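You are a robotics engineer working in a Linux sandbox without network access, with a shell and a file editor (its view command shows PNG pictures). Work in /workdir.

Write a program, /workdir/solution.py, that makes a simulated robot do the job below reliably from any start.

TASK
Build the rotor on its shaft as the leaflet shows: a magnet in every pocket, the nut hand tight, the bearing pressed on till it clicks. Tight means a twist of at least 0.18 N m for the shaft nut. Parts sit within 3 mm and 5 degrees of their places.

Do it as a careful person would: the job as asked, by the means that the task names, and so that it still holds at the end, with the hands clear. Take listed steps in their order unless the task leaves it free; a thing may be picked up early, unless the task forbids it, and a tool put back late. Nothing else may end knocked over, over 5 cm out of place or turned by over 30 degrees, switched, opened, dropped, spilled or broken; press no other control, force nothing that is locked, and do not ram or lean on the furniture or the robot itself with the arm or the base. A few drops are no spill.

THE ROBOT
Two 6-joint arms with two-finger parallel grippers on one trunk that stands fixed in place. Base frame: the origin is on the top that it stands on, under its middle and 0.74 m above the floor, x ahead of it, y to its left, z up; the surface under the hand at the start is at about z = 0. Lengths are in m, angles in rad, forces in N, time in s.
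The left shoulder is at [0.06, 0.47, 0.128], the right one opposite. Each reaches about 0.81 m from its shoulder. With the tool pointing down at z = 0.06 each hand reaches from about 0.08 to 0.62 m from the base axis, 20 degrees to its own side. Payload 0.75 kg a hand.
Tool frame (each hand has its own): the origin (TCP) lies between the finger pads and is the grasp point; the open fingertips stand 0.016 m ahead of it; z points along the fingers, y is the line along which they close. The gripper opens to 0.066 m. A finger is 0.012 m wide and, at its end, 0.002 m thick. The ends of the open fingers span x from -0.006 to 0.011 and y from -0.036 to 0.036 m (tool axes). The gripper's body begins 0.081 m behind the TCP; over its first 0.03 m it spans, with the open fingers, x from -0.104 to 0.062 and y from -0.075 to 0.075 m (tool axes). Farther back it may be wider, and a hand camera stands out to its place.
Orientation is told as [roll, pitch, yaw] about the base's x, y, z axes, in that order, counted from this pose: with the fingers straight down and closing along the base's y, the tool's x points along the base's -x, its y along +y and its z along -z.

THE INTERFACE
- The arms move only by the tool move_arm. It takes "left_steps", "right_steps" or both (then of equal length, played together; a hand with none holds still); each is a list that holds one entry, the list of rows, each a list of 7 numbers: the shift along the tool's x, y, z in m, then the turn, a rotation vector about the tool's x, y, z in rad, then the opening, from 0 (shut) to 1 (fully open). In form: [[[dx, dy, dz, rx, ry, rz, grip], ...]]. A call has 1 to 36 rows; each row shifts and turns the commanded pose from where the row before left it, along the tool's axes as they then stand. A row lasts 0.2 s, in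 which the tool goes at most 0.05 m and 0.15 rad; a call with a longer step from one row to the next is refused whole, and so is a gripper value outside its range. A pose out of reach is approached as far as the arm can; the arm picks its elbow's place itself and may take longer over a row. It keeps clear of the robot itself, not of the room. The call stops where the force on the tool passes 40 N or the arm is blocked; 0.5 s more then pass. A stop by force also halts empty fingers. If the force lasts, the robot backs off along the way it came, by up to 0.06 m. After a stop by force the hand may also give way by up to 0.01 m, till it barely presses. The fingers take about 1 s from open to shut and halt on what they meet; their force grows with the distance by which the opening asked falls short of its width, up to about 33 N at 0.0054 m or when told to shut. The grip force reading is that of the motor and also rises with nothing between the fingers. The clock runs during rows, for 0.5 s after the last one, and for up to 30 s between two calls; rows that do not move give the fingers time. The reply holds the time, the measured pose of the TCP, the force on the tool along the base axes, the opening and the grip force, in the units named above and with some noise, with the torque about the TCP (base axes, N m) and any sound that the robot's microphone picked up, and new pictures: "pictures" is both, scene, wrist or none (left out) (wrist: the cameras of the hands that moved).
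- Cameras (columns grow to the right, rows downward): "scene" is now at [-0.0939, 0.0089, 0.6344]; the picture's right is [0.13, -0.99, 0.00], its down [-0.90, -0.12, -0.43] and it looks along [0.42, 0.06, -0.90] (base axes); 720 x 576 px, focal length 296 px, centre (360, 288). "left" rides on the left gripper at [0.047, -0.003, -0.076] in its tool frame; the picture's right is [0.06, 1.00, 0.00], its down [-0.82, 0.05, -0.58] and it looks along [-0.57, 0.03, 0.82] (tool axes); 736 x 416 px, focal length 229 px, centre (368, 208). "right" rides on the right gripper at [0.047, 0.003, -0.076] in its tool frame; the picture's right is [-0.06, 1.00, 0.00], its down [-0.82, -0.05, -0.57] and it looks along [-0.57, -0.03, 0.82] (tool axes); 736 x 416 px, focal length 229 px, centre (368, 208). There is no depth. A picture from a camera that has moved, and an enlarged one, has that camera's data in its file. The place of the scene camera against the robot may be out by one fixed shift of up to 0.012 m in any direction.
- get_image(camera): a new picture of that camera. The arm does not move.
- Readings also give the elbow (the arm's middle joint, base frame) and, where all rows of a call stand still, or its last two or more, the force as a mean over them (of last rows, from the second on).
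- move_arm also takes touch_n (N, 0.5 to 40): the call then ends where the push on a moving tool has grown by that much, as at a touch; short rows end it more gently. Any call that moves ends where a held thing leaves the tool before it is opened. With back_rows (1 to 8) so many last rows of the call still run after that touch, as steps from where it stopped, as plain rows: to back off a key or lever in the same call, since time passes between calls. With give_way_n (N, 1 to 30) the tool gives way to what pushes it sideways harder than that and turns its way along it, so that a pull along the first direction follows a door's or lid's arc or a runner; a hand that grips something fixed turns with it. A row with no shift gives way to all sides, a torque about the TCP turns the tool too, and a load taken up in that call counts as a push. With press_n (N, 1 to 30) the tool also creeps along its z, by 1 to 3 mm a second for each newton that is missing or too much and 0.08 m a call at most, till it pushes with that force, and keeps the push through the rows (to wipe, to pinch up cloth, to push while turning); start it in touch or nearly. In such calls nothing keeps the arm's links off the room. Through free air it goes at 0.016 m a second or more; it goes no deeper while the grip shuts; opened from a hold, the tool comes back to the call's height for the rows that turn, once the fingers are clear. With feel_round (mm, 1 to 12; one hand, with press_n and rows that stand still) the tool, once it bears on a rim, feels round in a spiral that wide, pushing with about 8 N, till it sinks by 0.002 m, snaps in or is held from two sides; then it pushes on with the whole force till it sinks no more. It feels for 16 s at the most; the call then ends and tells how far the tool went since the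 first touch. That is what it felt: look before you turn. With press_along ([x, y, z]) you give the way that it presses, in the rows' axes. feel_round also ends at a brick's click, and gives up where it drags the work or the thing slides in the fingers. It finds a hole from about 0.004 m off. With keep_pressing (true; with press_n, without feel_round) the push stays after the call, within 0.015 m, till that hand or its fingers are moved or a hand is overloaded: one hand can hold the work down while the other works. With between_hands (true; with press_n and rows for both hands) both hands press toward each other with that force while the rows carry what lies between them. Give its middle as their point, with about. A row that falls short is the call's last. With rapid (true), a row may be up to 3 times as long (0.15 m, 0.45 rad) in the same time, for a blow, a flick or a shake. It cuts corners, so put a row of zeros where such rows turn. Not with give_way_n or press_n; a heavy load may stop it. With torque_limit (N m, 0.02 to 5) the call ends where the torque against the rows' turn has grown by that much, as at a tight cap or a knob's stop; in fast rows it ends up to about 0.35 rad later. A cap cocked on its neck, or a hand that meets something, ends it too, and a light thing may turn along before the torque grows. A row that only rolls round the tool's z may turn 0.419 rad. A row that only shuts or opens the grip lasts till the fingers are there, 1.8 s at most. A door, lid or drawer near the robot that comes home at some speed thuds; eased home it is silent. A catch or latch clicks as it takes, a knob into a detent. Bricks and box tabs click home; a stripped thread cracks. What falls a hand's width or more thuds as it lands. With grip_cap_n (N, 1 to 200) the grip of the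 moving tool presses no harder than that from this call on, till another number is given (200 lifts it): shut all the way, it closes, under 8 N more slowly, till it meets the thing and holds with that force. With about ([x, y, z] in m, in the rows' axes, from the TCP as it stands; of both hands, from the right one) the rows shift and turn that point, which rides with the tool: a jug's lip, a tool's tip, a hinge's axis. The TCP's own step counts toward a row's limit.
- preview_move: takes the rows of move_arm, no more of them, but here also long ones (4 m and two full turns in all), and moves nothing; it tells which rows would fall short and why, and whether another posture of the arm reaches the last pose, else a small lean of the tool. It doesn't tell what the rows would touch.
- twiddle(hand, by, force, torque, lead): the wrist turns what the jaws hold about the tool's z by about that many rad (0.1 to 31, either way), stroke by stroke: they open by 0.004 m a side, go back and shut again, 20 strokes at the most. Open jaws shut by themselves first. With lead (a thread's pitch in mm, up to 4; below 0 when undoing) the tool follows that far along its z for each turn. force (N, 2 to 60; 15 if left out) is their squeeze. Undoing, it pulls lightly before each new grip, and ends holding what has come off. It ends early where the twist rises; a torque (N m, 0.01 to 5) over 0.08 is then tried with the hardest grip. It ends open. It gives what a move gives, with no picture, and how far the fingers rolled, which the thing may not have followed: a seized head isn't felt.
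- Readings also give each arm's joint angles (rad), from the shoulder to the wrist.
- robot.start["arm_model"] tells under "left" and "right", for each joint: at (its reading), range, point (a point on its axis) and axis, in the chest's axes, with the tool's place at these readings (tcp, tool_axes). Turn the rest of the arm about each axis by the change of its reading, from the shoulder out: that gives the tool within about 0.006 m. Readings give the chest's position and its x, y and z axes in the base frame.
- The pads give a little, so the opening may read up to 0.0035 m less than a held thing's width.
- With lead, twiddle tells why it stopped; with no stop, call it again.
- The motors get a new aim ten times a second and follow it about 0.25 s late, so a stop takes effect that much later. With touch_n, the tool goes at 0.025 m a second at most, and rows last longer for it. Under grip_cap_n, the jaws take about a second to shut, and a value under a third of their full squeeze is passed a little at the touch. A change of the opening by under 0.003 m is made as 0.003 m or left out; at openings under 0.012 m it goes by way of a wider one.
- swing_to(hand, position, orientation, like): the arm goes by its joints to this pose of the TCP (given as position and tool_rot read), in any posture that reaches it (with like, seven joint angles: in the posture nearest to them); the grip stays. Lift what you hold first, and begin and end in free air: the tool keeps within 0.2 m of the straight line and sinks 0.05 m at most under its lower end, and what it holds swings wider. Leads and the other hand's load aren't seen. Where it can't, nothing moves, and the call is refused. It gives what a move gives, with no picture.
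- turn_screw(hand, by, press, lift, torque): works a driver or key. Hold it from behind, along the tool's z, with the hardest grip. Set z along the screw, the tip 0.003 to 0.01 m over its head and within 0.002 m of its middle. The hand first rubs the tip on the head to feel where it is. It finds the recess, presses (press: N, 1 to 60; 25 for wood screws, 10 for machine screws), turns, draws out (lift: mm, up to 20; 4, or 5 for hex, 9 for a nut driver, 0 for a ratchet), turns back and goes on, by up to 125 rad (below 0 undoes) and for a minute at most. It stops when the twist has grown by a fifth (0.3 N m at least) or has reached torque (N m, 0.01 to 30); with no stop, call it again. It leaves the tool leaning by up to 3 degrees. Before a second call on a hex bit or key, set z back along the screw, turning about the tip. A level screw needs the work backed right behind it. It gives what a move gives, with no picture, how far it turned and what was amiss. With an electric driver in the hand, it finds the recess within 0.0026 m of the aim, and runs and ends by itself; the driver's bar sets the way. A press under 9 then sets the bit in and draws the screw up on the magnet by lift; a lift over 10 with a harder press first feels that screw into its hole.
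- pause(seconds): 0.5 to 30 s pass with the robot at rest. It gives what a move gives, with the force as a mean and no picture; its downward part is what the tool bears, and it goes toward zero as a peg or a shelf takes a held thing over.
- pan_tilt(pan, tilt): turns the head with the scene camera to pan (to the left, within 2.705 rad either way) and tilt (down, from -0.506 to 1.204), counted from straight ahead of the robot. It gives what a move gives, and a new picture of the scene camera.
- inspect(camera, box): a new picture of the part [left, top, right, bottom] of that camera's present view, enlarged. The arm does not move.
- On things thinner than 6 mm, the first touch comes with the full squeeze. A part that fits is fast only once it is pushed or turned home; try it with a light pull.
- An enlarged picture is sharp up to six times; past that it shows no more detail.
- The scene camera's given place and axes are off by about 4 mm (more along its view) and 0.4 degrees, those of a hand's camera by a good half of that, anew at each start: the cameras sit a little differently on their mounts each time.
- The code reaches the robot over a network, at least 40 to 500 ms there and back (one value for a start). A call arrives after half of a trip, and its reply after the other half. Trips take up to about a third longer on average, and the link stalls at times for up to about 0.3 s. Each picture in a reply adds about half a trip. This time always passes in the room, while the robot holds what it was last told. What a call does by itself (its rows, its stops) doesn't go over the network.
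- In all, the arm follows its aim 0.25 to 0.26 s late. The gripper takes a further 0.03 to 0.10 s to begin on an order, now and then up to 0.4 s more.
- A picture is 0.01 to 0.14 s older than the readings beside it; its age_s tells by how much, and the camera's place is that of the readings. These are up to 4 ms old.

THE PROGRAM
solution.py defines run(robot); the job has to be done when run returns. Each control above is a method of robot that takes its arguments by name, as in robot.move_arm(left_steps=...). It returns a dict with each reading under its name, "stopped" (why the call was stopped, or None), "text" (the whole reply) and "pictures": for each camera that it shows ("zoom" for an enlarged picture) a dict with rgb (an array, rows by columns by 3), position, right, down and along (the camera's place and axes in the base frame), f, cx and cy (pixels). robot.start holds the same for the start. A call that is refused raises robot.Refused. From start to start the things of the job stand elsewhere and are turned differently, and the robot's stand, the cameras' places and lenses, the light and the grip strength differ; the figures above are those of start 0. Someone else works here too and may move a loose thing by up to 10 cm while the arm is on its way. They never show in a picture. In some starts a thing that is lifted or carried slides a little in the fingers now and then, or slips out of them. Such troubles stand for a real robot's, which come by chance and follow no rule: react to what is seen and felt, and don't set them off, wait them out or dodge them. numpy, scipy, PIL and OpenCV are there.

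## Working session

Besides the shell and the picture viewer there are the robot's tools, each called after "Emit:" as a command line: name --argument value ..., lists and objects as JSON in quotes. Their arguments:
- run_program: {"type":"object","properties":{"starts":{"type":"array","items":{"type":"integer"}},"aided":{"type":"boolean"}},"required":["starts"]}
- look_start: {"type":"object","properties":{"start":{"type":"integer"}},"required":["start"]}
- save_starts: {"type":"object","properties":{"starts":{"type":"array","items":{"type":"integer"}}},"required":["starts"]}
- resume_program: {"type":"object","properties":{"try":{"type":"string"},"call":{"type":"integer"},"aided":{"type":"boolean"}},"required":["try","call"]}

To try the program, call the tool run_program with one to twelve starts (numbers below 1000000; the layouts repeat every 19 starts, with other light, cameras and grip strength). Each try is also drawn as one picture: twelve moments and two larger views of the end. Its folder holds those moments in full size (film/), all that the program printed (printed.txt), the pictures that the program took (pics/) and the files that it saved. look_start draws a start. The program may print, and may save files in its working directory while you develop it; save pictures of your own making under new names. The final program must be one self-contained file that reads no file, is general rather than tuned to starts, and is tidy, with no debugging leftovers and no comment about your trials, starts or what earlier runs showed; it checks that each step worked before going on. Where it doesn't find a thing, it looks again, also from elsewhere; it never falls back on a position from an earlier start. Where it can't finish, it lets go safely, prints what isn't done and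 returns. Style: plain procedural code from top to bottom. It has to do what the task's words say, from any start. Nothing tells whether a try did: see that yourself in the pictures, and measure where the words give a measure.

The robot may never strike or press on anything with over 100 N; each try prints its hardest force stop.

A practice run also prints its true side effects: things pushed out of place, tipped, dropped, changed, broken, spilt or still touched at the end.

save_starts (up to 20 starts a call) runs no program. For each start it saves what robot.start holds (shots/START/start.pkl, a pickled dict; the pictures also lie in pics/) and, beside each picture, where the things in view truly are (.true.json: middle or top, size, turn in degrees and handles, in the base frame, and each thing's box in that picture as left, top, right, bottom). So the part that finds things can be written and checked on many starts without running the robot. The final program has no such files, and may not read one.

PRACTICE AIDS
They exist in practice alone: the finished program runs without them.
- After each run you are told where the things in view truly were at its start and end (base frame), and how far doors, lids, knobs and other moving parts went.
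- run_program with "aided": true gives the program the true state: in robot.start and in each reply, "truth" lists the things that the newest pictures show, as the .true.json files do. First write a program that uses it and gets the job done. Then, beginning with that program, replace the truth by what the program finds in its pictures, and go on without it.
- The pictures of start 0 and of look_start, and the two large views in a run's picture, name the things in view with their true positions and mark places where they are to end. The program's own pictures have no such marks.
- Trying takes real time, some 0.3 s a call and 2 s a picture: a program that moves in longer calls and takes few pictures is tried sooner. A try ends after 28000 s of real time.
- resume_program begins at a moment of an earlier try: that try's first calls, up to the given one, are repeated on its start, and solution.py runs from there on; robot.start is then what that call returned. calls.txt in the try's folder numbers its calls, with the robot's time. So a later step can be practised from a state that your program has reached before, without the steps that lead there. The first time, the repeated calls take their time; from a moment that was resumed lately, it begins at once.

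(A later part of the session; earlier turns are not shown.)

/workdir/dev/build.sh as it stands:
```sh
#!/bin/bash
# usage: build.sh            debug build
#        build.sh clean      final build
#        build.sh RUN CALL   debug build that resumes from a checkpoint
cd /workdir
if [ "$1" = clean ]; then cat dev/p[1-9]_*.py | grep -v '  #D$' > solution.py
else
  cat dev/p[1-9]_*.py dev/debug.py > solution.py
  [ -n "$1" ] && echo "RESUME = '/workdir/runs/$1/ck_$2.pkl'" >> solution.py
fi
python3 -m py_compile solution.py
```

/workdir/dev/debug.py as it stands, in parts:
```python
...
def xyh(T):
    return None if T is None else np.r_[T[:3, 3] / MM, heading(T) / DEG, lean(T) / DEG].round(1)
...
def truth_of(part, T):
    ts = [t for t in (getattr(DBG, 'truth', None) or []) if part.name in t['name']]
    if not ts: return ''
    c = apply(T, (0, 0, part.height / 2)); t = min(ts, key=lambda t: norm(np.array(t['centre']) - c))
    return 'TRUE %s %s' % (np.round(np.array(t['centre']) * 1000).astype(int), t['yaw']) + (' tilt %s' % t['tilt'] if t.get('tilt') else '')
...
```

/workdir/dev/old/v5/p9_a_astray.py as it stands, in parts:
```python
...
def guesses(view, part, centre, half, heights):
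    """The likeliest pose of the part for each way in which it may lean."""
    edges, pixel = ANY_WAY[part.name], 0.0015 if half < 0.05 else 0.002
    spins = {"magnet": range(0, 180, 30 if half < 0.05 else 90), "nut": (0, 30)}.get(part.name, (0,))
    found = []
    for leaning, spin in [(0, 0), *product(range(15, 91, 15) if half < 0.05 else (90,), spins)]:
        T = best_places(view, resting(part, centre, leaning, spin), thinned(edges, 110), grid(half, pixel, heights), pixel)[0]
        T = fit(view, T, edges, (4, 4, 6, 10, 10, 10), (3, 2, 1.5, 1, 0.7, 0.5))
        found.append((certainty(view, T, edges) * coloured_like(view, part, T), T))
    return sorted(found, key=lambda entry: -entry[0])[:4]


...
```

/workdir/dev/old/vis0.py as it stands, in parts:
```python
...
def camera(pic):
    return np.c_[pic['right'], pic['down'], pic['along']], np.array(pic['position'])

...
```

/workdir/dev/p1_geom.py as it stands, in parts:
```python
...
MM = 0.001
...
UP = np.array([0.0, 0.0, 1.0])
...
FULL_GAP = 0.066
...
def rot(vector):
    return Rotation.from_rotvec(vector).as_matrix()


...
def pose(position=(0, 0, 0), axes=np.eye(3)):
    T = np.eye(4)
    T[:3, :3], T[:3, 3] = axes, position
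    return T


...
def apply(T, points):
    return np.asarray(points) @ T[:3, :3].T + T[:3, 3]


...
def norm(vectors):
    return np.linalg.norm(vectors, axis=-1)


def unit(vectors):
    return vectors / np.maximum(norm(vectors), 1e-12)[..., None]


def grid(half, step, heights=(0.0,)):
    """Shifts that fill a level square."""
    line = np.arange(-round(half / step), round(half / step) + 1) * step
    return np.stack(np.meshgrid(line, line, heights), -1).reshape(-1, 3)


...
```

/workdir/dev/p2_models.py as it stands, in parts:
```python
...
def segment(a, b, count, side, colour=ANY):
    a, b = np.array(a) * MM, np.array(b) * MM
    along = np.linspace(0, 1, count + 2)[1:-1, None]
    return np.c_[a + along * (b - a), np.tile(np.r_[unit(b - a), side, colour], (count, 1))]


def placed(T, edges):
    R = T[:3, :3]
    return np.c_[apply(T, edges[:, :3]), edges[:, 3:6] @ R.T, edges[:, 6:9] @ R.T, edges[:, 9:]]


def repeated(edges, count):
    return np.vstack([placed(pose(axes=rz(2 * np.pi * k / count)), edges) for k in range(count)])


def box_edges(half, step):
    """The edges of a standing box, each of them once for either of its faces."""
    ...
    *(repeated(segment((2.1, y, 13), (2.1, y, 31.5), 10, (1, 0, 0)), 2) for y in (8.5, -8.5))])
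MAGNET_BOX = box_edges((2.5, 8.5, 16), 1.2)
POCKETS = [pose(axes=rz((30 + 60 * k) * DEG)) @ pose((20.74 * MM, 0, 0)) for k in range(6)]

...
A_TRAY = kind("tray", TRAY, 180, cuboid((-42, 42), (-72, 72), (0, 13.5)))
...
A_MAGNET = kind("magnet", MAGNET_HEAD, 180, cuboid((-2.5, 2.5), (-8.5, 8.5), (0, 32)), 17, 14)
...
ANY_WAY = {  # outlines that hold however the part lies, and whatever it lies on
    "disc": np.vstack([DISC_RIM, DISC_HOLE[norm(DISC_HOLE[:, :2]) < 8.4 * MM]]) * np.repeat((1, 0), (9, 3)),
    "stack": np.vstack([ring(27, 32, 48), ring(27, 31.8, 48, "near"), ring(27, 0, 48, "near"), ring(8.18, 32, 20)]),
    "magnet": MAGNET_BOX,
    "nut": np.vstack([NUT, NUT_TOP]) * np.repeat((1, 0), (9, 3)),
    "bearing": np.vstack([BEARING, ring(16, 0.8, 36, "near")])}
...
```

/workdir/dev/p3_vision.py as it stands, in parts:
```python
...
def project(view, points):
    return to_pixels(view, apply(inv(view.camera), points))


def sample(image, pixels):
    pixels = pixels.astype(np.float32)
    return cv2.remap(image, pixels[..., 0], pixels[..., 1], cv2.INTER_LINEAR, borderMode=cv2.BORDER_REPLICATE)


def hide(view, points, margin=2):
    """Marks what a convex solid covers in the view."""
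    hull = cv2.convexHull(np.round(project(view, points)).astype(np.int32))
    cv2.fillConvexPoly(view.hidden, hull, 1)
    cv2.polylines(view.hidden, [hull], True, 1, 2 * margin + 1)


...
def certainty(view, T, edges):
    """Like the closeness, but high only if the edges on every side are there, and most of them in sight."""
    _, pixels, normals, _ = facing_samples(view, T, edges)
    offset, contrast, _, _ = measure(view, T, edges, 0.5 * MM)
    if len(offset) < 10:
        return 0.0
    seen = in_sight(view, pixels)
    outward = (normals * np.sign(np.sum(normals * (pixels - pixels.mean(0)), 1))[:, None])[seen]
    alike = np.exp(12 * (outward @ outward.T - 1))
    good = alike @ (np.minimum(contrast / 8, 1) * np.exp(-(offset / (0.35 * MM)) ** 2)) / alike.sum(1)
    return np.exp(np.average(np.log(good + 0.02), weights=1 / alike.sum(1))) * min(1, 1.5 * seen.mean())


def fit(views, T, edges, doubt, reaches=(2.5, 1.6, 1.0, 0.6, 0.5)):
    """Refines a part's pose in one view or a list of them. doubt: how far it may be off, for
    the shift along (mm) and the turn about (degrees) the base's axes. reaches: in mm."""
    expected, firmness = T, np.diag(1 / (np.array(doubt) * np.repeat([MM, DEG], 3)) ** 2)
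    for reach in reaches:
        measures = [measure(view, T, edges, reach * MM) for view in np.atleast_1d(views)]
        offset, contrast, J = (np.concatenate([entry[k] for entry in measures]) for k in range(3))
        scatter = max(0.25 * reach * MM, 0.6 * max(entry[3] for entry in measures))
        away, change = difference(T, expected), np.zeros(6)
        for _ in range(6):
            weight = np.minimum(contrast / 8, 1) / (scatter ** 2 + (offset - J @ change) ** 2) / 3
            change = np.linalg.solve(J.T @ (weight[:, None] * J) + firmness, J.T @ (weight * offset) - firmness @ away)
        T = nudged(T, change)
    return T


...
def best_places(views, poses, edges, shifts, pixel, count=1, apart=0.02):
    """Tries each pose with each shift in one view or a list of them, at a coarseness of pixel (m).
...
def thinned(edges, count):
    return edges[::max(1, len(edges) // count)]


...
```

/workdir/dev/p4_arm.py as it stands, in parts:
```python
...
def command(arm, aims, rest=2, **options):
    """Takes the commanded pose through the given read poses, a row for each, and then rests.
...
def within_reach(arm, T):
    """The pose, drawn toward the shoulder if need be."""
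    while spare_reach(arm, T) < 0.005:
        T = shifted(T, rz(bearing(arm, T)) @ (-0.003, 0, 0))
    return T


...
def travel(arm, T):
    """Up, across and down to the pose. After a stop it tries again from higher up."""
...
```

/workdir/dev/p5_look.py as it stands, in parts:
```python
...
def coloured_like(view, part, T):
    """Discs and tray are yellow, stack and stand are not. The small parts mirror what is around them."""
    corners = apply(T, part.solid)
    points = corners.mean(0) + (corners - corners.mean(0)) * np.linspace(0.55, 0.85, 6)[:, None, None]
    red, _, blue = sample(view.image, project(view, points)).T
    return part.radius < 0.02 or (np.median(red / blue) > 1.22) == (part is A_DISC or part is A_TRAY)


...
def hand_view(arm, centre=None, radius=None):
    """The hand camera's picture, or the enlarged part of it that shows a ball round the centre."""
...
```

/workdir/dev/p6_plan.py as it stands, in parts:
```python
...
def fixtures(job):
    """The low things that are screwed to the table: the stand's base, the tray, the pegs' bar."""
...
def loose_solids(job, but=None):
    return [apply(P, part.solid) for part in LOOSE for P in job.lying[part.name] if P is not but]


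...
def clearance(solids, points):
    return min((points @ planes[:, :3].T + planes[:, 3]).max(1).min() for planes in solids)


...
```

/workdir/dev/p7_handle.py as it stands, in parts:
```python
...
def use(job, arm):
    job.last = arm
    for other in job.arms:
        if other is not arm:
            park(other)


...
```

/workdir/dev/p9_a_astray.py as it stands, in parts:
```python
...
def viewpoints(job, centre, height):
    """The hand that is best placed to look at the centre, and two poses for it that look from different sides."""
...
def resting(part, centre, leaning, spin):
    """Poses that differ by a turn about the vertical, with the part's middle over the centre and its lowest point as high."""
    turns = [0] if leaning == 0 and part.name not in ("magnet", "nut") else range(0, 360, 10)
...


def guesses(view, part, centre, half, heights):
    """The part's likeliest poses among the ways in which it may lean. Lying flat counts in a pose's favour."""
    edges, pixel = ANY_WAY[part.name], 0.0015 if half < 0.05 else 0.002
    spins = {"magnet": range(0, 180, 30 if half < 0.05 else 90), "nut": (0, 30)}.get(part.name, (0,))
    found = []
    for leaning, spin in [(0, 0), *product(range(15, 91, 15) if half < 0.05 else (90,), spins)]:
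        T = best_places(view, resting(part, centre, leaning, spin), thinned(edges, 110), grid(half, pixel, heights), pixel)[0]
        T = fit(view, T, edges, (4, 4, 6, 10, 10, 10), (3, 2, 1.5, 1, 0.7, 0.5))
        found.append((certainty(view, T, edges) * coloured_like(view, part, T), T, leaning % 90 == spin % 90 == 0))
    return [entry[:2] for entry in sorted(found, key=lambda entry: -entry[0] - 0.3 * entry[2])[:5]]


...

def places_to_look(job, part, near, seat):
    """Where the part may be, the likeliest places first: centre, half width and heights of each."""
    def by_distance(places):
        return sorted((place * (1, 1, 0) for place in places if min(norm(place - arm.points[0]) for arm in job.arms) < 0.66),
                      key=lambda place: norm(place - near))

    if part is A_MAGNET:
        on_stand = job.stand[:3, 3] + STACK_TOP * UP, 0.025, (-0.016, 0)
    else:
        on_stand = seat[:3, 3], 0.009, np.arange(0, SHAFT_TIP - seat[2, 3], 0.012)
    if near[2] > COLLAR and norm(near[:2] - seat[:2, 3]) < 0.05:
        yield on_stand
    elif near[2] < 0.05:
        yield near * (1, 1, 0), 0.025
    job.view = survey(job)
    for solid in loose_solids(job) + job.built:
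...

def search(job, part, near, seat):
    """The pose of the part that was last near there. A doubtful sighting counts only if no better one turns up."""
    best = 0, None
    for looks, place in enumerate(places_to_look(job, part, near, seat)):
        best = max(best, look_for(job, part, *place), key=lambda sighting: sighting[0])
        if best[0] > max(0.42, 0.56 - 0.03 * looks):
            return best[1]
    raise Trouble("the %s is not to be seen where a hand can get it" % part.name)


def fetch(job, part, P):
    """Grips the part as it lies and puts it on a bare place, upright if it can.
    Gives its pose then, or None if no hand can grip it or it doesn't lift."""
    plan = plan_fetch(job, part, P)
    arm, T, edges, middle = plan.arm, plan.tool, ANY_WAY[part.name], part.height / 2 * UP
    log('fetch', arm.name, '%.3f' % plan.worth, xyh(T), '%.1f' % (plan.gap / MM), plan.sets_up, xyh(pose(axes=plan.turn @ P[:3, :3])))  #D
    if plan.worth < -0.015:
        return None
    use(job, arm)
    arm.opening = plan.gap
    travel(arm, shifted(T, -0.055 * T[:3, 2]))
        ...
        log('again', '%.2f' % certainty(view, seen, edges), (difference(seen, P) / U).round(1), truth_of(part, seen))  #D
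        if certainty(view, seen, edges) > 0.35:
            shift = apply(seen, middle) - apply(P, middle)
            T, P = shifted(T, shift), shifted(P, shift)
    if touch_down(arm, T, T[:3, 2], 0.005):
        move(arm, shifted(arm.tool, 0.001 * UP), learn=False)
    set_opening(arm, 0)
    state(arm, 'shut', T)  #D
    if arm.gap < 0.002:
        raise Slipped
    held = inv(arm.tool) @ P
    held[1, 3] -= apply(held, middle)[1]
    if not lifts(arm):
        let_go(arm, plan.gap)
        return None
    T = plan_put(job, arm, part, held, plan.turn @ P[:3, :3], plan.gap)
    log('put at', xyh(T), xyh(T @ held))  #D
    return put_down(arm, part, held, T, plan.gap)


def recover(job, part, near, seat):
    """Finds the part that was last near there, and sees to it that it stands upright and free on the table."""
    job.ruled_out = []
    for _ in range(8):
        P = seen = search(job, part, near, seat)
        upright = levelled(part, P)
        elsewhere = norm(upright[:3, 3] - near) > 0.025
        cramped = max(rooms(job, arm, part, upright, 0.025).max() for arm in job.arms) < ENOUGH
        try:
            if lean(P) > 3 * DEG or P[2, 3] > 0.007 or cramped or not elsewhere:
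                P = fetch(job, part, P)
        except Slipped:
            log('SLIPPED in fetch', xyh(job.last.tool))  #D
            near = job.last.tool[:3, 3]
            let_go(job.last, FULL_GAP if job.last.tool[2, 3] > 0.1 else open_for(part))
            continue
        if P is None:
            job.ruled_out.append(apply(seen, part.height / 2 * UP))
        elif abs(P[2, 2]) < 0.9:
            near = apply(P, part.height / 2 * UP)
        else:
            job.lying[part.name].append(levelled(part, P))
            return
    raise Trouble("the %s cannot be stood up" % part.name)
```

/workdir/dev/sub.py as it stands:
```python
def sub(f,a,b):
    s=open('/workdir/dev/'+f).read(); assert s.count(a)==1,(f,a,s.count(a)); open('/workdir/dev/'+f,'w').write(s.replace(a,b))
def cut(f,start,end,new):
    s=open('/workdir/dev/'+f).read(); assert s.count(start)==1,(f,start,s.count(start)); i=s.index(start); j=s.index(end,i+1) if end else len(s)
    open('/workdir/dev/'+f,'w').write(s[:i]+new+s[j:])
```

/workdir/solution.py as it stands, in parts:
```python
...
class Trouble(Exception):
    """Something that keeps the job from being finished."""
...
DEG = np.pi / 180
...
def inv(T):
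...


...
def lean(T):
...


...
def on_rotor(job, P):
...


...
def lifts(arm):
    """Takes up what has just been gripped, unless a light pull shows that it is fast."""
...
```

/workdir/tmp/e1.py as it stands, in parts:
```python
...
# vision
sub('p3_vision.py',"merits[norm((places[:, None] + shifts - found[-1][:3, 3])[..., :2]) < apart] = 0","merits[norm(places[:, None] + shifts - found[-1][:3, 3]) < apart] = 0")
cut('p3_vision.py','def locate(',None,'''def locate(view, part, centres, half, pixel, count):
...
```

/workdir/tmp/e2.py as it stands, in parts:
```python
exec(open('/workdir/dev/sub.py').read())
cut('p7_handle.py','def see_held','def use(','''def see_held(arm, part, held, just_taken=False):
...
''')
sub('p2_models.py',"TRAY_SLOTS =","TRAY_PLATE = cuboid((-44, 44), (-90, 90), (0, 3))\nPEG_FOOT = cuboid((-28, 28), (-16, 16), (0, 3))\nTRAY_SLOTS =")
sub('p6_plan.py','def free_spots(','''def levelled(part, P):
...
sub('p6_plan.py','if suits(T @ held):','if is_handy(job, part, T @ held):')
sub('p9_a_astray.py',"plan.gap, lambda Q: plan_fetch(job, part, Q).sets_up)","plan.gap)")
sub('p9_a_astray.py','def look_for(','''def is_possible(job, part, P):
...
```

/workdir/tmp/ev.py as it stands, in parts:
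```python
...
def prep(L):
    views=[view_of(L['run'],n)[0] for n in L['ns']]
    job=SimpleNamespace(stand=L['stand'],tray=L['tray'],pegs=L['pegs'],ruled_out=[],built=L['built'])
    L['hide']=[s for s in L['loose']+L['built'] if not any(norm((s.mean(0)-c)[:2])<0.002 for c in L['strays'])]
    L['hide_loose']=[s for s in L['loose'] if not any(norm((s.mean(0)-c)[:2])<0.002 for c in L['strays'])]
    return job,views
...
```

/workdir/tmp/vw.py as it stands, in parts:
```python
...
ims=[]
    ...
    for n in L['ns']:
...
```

View /workdir/tmp/m.png

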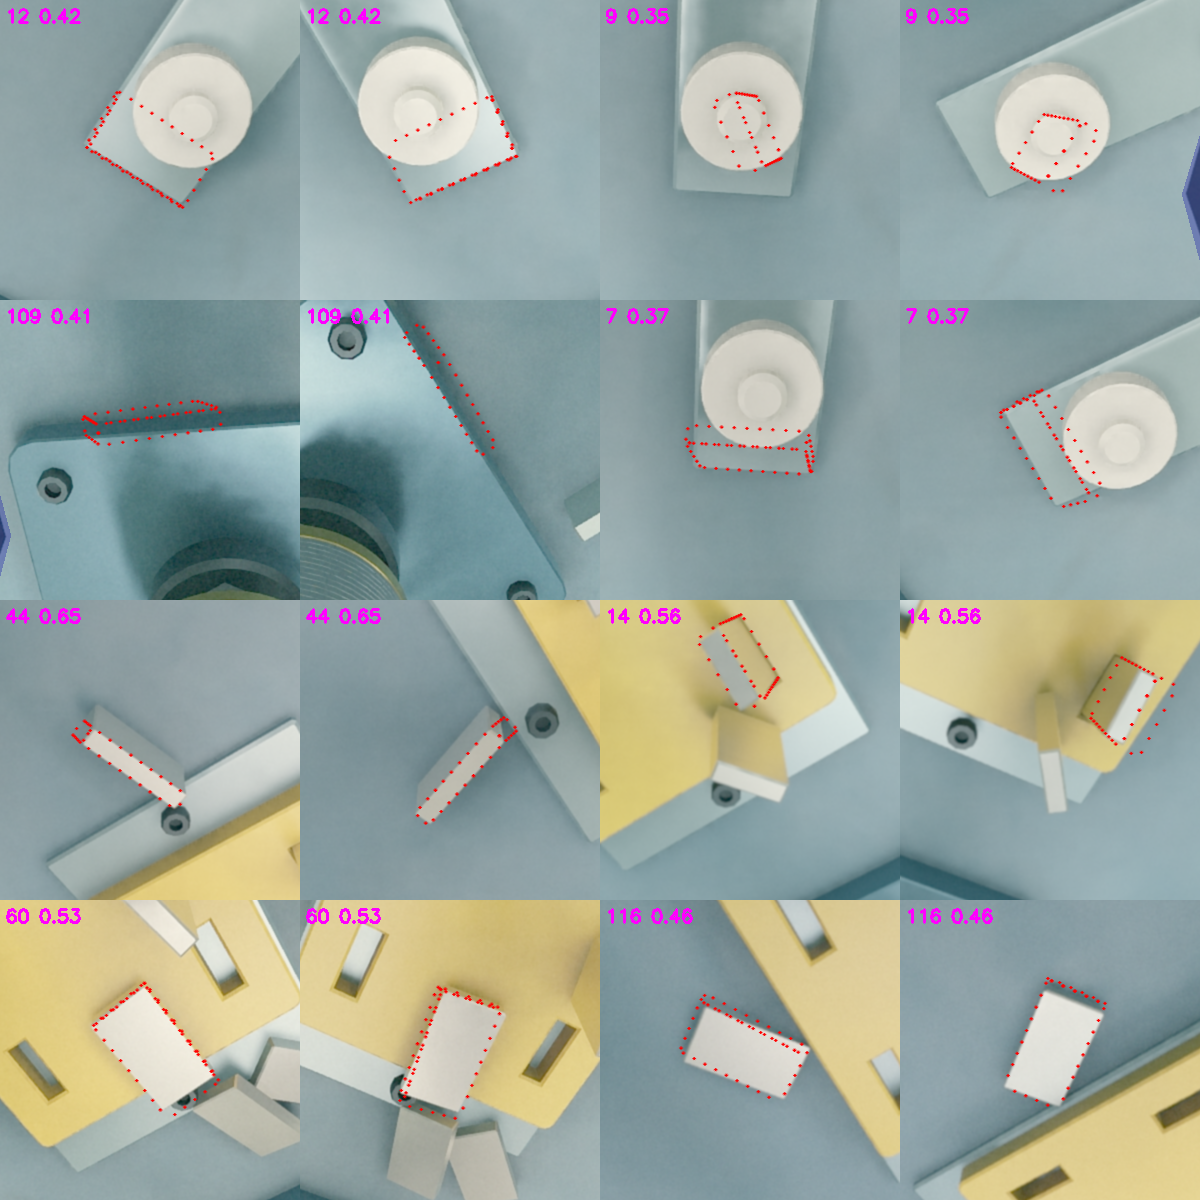

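```bash
cd /workdir; mkdir -p dev/old/v7; cp dev/p*.py dev/old/v7/; cat > tmp/e3.py <<'E'
exec(open('/workdir/dev/sub.py').read())
sub('p2_models.py','MAGNET_BOX = box_edges((2.5, 8.5, 16), 1.2)\n','''MAGNET_BOX = placed(pose(0.25 * MM * UP), box_edges((2.25, 8.25, 15.75), 1.2))
MAGNET_FACES = repeated(np.vstack([
    *(segment((2.5, y, 0), (2.5, y, 32), 14, (1, 0, 0)) for y in np.linspace(-6.8, 6.8, 7)), segment((0, 8.5, 0), (0, 8.5, 32), 28, (0, 1, 0)),
    segment((0, 0, 32), (0, 8, 32), 7, UP), segment((0, 0, 0), (0, 8, 0), 7, -UP)]), 2)
''')
sub('p3_vision.py','np.exp(-(offset / (0.35 * MM)) ** 2)) / alike.sum(1)','np.exp(-(offset / (0.45 * MM)) ** 4)) / alike.sum(1)')
sub('p3_vision.py','''def fit(views, T''','''def clutter(view, T, faces):
    """The share of the points on these plain faces at which the picture shows an edge."""
    E = placed(T, faces)
    pixels = project(view, E[np.sum(E[:, 6:9] * unit(view.camera[:3, 3] - E[:, :3]), 1) > 0.25, :3])[None]
    return np.mean(np.hypot(*(norm(sample(view.image, pixels + step) - sample(view.image, pixels - step)) for step in np.eye(2))) > 10)


def fit(views, T''')
cut('p9_a_astray.py','def guesses(','def places_to_look(','''def guesses(views, part, centre, half, heights):
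    """The part's likeliest pose for each of the ways in which it may lean, and whether it lies flat so."""
    edges, pixel = ANY_WAY[part.name], 0.0018 if half < 0.05 else 0.0025
    spins = {"magnet": range(0, 180, 30 if half < 0.05 else 90), "nut": (0, 30)}.get(part.name, (0,))
    for leaning, spin in [(0, 0), *product(range(15, 91, 15) if half < 0.05 else (90,), spins)]:
        T = best_places(views, resting(part, centre, leaning, spin), thinned(edges, 90), grid(half, pixel, heights), pixel)[0]
        flat = leaning % 90 == spin % 90 == 0
        yield fit(views, T, edges, (3, 3, 3, 8 - 7 * flat, 8 - 7 * flat, 8), (3, 2, 1.5, 1, 0.7)), flat


def likeness(view, part, P):
    """How surely the view shows the part at about this pose."""
    edges = ANY_WAY[part.name]
    P = fit(view, P, edges, (1.5, 1.5, 1.5, 1, 1, 1.5), (2, 1.5, 1, 0.6, 0.5))
    plain = np.clip(1.25 - 1.5 * clutter(view, P, MAGNET_FACES), 0, 1) if part is A_MAGNET else 1
    return certainty(view, P, edges) * coloured_like(view, part, P) * plain


def plausibility(job, part, P):
    """A magnet can't be sunk in anything but a slot, and nothing counts that has been ruled out."""
    if any(norm(apply(P, part.height / 2 * UP) - place) < 0.008 for place in job.ruled_out):
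        return 0
    if part is not A_MAGNET:
        return 1
    points = apply(P, MAGNET_FACES[:, :3])
    points = points[points[:, 2] >= points[:, 2].min() + 0.012 * (abs(P[2, 2]) > 0.9)]
    solids = [ConvexHull(solid - 0.05 * UP * (solid[:, 2:] == 0)).equations for solid in fixtures(job) + job.built]
    return np.exp(-(min(0, clearance(solids, points) + 0.003, points[:, 2].min() + 0.003) / 0.005) ** 2)


def identify(job, part, views, centre, half, heights):
    """A certainty and the pose of the part in these views. Lying flat counts in a pose's favour."""
    results = []
    for P, flat in guesses(views, part, centre, half, heights):
        shares = [likeness(view, part, P) for view in views]
        share = (sum(shares) + min(shares)) / 3 * plausibility(job, part, P)
        results.append((share * (1 + 0.2 * flat), share, P))
    _, share, P = max(results, key=lambda entry: entry[0])
    log('look_for', part.name, centre / MM, half, '%.2f' % share, xyh(P), (apply(P, part.height / 2 * UP) / MM).round(), truth_of(part, P))  #D
    return share, P if P[2, 2] >= 0 else P @ pose(part.height * UP, rot((np.pi, 0, 0)))


def look_for(job, part, centre, half, heights=(0, 0.003, 0.013)):
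    """Looks from two sides for the part, however it lies, within half of the centre. Gives a certainty and its pose."""
    arm, *poses = viewpoints(job, centre, 0.06 + max(heights) + max(half, part.height))
    use(job, arm)
    arm.opening, views = FULL_GAP, []
    for T in poses:
        travel(arm, within_reach(arm, T))
        command(arm, [])
        views.append(hand_view(arm, centre + (np.median(heights) + 0.013) * UP, half + part.radius + 0.012))
        for solid in loose_solids(job) + job.built * int(centre[2] == 0):
            hide(views[-1], solid, 3)
    return identify(job, part, views, centre, half, heights)


''')
E
python3 tmp/e3.py; cat > tmp/a2.py <<'E'
log=lambda *a:None
_id=identify
def identify(job,L,views,part=A_MAGNET):
    centre,half=L['centre'],L['half']
    for view in views:
        for solid in (L['hide'] if centre[2]==0 else L['hide_loose']): hide(view,solid,3)
    job.built=[s for s in L['built'] if not (len(s)==8 and abs(np.ptp(s[:,2])-0.026)<1e-6)]
    return _id(job,part,views,centre,half,(0,0.003,0.013) if centre[2]==0 else (-0.008,0))
E
time python3 tmp/ev.py a2
```

```text
NEG false false 38 107:0.47 109:0.44 12:0.36 114:0.33 1:0.33 24:0.32 77:0.30 118:0.30 9:0.28 42:0.28 7:0.28 120:0.27 82:0.27 53:0.27 | median 0.21
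NEG rotor false 24 79:0.53 86:0.52 10:0.48 83:0.44 2:0.42 115:0.41 43:0.41 67:0.39 25:0.37 97:0.37 35:0.35 105:0.35 63:0.35 100:0.34 | median 0.35
near 1 44:0.77[8,0,0,0,0] | median 0.77
near* 1 14:0.67[0,-3,8,0,0] | median 0.67
ok 56 113:0.40 69:0.42 26:0.43 60:0.47 8:0.48 23:0.51 68:0.54 3:0.55 110:0.58 50:0.58 116:0.59 80:0.60 28:0.62 37:0.66 | median 0.77
ok* 1 75:0.84 | median 0.84
time 3.1
real	3m9.364s
user	6m11.783s
sys	0m0.690s
```

```bash
cd /workdir; cat > tmp/e3.py <<'E'
exec(open('/workdir/dev/sub.py').read())
sub('p9_a_astray.py','''    points = points[points[:, 2] >= points[:, 2].min() + 0.012 * (abs(P[2, 2]) > 0.9)]
''','''    depth = -points[:, 2].min()
    if abs(P[2, 2]) > 0.9:
        points = points[points[:, 2] > A_TRAY.height]
''')
sub('p9_a_astray.py','''    return np.exp(-(min(0, clearance(solids, points) + 0.003, points[:, 2].min() + 0.003) / 0.005) ** 2)''','''    return np.exp(-((max(0.003, depth, -clearance(solids, points)) - 0.003) / 0.005) ** 2)''')
E
python3 tmp/e3.py; time python3 tmp/ev.py a2 79 86 10 83 2 115 43 67 25 107 109 110 113 69 26 60 8 23 68 3;  python3 tmp/vw.py a2 107 109 69 26 113 8 23 60
```

```text
NEG false false 2 107:0.47 109:0.44 | median 0.46
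NEG rotor false 9 86:0.50 79:0.49 10:0.44 83:0.44 43:0.41 2:0.39 67:0.35 25:0.30 115:0.28 | median 0.41
ok 9 113:0.40 69:0.42 26:0.43 60:0.47 8:0.48 23:0.51 68:0.54 3:0.55 110:0.58 | median 0.48
time 2.9
107 032_start50 false 0.47 [101.1 -59.8   1.2  95.7  53.9] []
109 032_start50 false 0.44 [121.  -61.3   4.1 -94.3  29.3] []
69 032_start46 true 0.42 [ 225.8 -126.     6.6 -135.    89.1] [(array([ 238., -137.,    9.]), 45.0, 90)]
26 032_start42 true 0.43 [ -17.9 -168.5    8.5   41.5   88.1] [(array([  -5., -159.,   12.]), -54.0, 90)]
113 032_start51 true 0.40 [ 95.8 -87.    9.5 -82.7   0.5] [(array([ 97., -87.,  28.]), -174.0, 0)]
8 032_start40 unseen 0.48 [ 132.4 -150.9    3.4  178.9    1.2] [(array([ 132., -151.,   20.]), -90.0, 0)]
23 032_start42 true 0.51 [ 145.3 -243.6   15.3   76.    84.8] [(array([ 143., -259.,   17.]), 169.0, 90)]
60 032_start45 true 0.47 [ 197.9 -104.3   15.    93.7   89.7] [(array([197., -89.,  17.]), -175.0, 90)]
real	0m29.998s
user	0m58.511s
sys	0m0.172s
```

View /workdir/tmp/m.png

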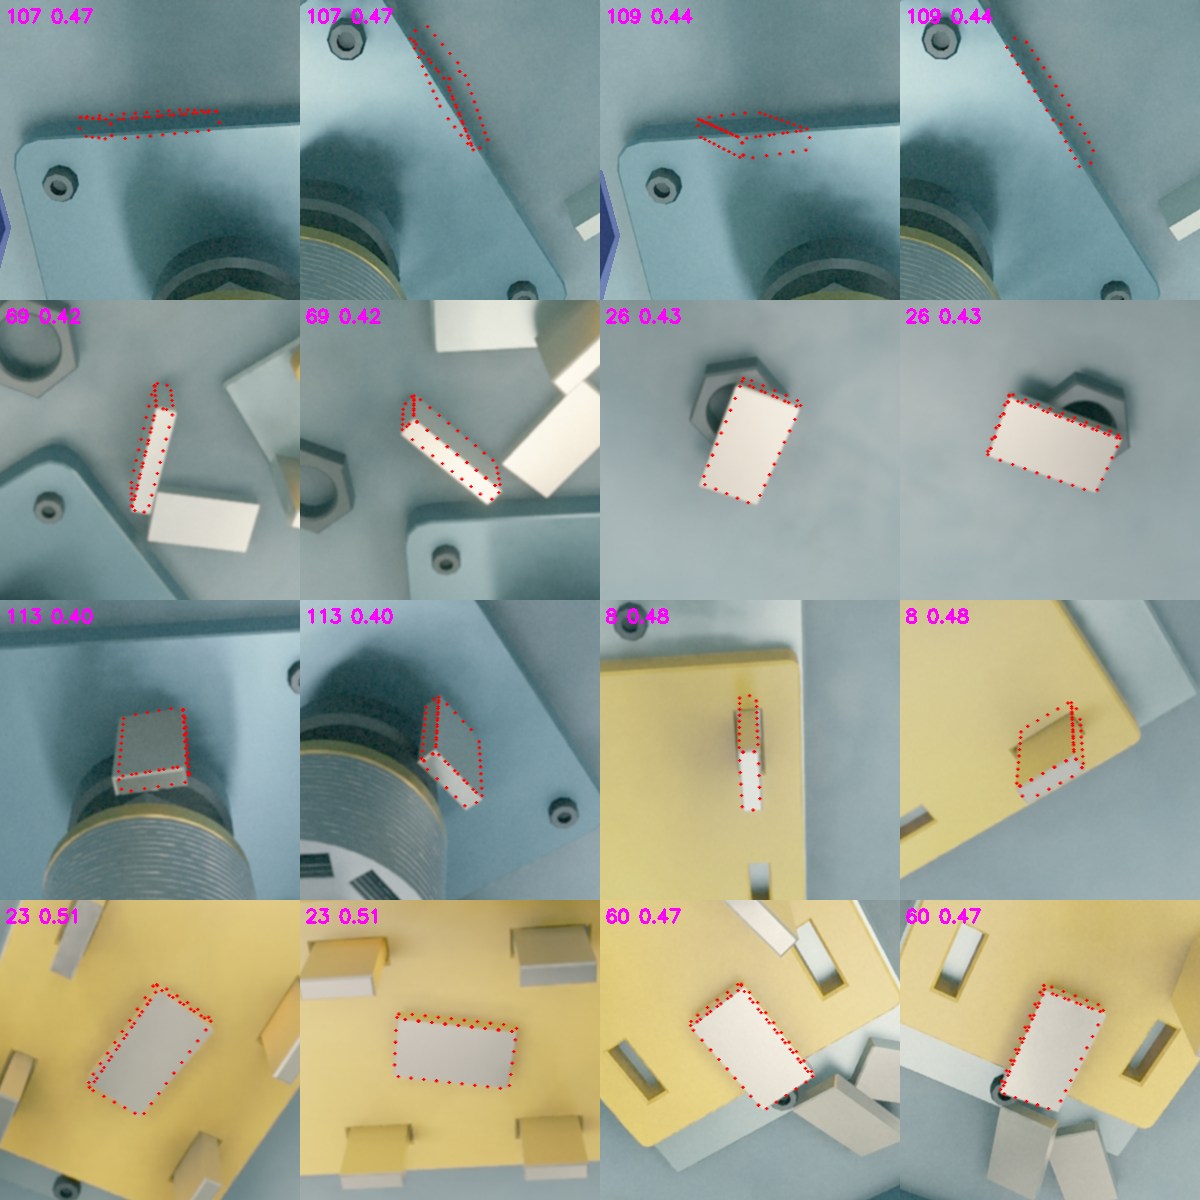

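```bash
cd /workdir; cat > tmp/e3.py <<'E'
exec(open('/workdir/dev/sub.py').read())
cut('p9_a_astray.py','def plausibility(','def look_for(','''def plausibility(job, part, P):
    """Falls with each grip that has failed at this place, and where a magnet would be sunk in anything but a slot."""
    untried = 0.7 ** sum(norm(apply(P, part.height / 2 * UP) - place) < 0.008 for place in job.failed)
    if part is not A_MAGNET:
        return untried
    points = apply(P, MAGNET_FACES[:, :3])
    outside_slots = points[points[:, 2] > A_TRAY.height] if abs(P[2, 2]) > 0.9 else points
    solids = [ConvexHull(solid - 0.05 * UP * (solid[:, 2:] == 0)).equations for solid in fixtures(job) + job.built]
    sunk = -min(points[:, 2].min(), clearance(solids, outside_slots))
    return untried * np.exp(-(max(sunk - 0.003, 0) / 0.005) ** 2)


def identify(job, part, views, centre, half, heights):
    """A certainty and the pose of the part in these views. Lying flat counts in a pose's favour."""
    results = []
    for P, flat in guesses(views, part, centre, half, heights):
        shares = [likeness(view, part, P) for view in views]
        results.append(((sum(shares) + min(shares)) / 3 * plausibility(job, part, P) * (1 if flat else 0.82), P))
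    share, P = max(results, key=lambda entry: entry[0])
    log('look_for', part.name, centre / MM, half, '%.2f' % share, xyh(P), (apply(P, part.height / 2 * UP) / MM).round(), truth_of(part, P))  #D
    return share, P if P[2, 2] >= 0 else P @ pose(part.height * UP, rot((np.pi, 0, 0)))


''')
sub('p9_a_astray.py','''for place in places if min(norm(place - arm.points[0]) for arm in job.arms) < 0.66),''','''for place in places if 0.14 < min(norm(place - arm.points[0]) for arm in job.arms) < 0.66),''')
sub('p9_a_astray.py','0.025, (-0.016, 0)','0.025, (-0.008, 0)')
cut('p9_a_astray.py','def search(','def fetch(','''def search(job, part, near, seat):
    """The pose of the part that was last near there. A doubtful sighting counts only
    if it is off the rotor and no better one turns up."""
    best = 0, None
    for looks, place in enumerate(places_to_look(job, part, near, seat)):
        share, P = look_for(job, part, *place)
        if share > max(best[0], 0.5 * on_rotor(job, P)):
            best = share, P
        if best[0] > max(0.37, 0.53 - 0.03 * looks):
            return best[1]
    raise Trouble("the %s is not to be seen where a hand can get it" % part.name)


''')
sub('p9_a_astray.py','''    if arm.gap < 0.002:
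        raise Slipped
    held = inv(arm.tool) @ P
    held[1, 3] -= apply(held, middle)[1]
    if not lifts(arm):
''','''    held = inv(arm.tool) @ P
    held[1, 3] -= apply(held, middle)[1]
    if arm.gap < 0.002 or not lifts(arm):
''')
sub('p9_a_astray.py','''or None if no hand can grip it or it doesn't lift."""''','''or None if no hand gets hold of it."""''')
sub('p9_a_astray.py','job.ruled_out = []','job.failed = []')
sub('p9_a_astray.py','''            job.ruled_out.append(apply(seen, part.height / 2 * UP))
''','''            near = apply(seen, part.height / 2 * UP)
            job.failed.append(near)
''')
E
python3 tmp/e3.py; sed -i 's/ruled_out=\[\]/failed=[]/' tmp/ev.py; python3 tmp/ev.py a2; dev/build.sh; cat tmp/drop.py >> solution.py; echo "SEED=0; ORDER=['magnet','magnet','magnet','magnet']" >> solution.py
```

```text
NEG false false 38 107:0.39 109:0.36 12:0.29 9:0.28 7:0.28 114:0.27 1:0.27 120:0.27 82:0.27 24:0.26 118:0.25 77:0.25 42:0.23 53:0.22 | median 0.18
NEG rotor false 24 83:0.44 86:0.41 79:0.40 10:0.36 100:0.34 43:0.34 59:0.33 56:0.33 17:0.33 46:0.33 2:0.32 25:0.30 97:0.30 67:0.29 | median 0.30
near 1 44:0.63[8,0,0,0,0] | median 0.63
near* 1 14:0.55[0,-3,8,0,0] | median 0.55
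ok 56 26:0.35 113:0.40 23:0.41 69:0.42 68:0.44 3:0.45 60:0.47 8:0.48 116:0.49 80:0.49 28:0.51 18:0.56 112:0.56 110:0.58 | median 0.69
ok* 1 75:0.84 | median 0.84
time 2.9
```

```bash
cd /workdir; cat > tmp/e3.py <<'E'
exec(open('/workdir/dev/sub.py').read())
sub('p9_a_astray.py',''' in which it may lean, and whether it lies flat so."""''',''' in which it may lean."""''')
sub('p9_a_astray.py','''        flat = leaning % 90 == spin % 90 == 0
        yield fit(views, T, edges, (3, 3, 3, 8 - 7 * flat, 8 - 7 * flat, 8), (3, 2, 1.5, 1, 0.7)), flat
''','''        tilt_doubt = 1 if lies_flat(T) else 8
        yield fit(views, T, edges, (3, 3, 3, tilt_doubt, tilt_doubt, 8), (3, 2, 1.5, 1, 0.7))
''')
sub('p9_a_astray.py','''def guesses(''','''def lies_flat(P):
    return np.abs(P[2, :3]).max() > np.cos(5 * DEG)


def guesses(''')
sub('p9_a_astray.py','for P, flat in guesses','for P in guesses')
sub('p9_a_astray.py','(1 if flat else 0.82)','(1 if lies_flat(P) else 0.82)')
E
python3 tmp/e3.py; python3 tmp/ev.py a2 26 113 23 69 68 3 60 8 116 80 28 18 112 110 44 14 107 109 12 9 7 83 86 79 10; dev/build.sh; cat tmp/drop.py >> solution.py; echo "SEED=0; ORDER=['magnet','magnet','magnet','magnet']" >> solution.py
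```

```text
NEG false false 5 107:0.39 109:0.36 12:0.29 9:0.28 7:0.28 | median 0.29
NEG rotor false 4 83:0.44 86:0.41 79:0.40 10:0.36 | median 0.40
near 1 44:0.63[8,0,0,0,0] | median 0.63
near* 1 14:0.55[0,-3,8,0,0] | median 0.55
ok 14 26:0.35 113:0.40 69:0.43 68:0.44 3:0.45 8:0.48 116:0.49 80:0.49 23:0.49 60:0.52 18:0.56 112:0.56 110:0.58 28:0.62 | median 0.49
time 3.1
```

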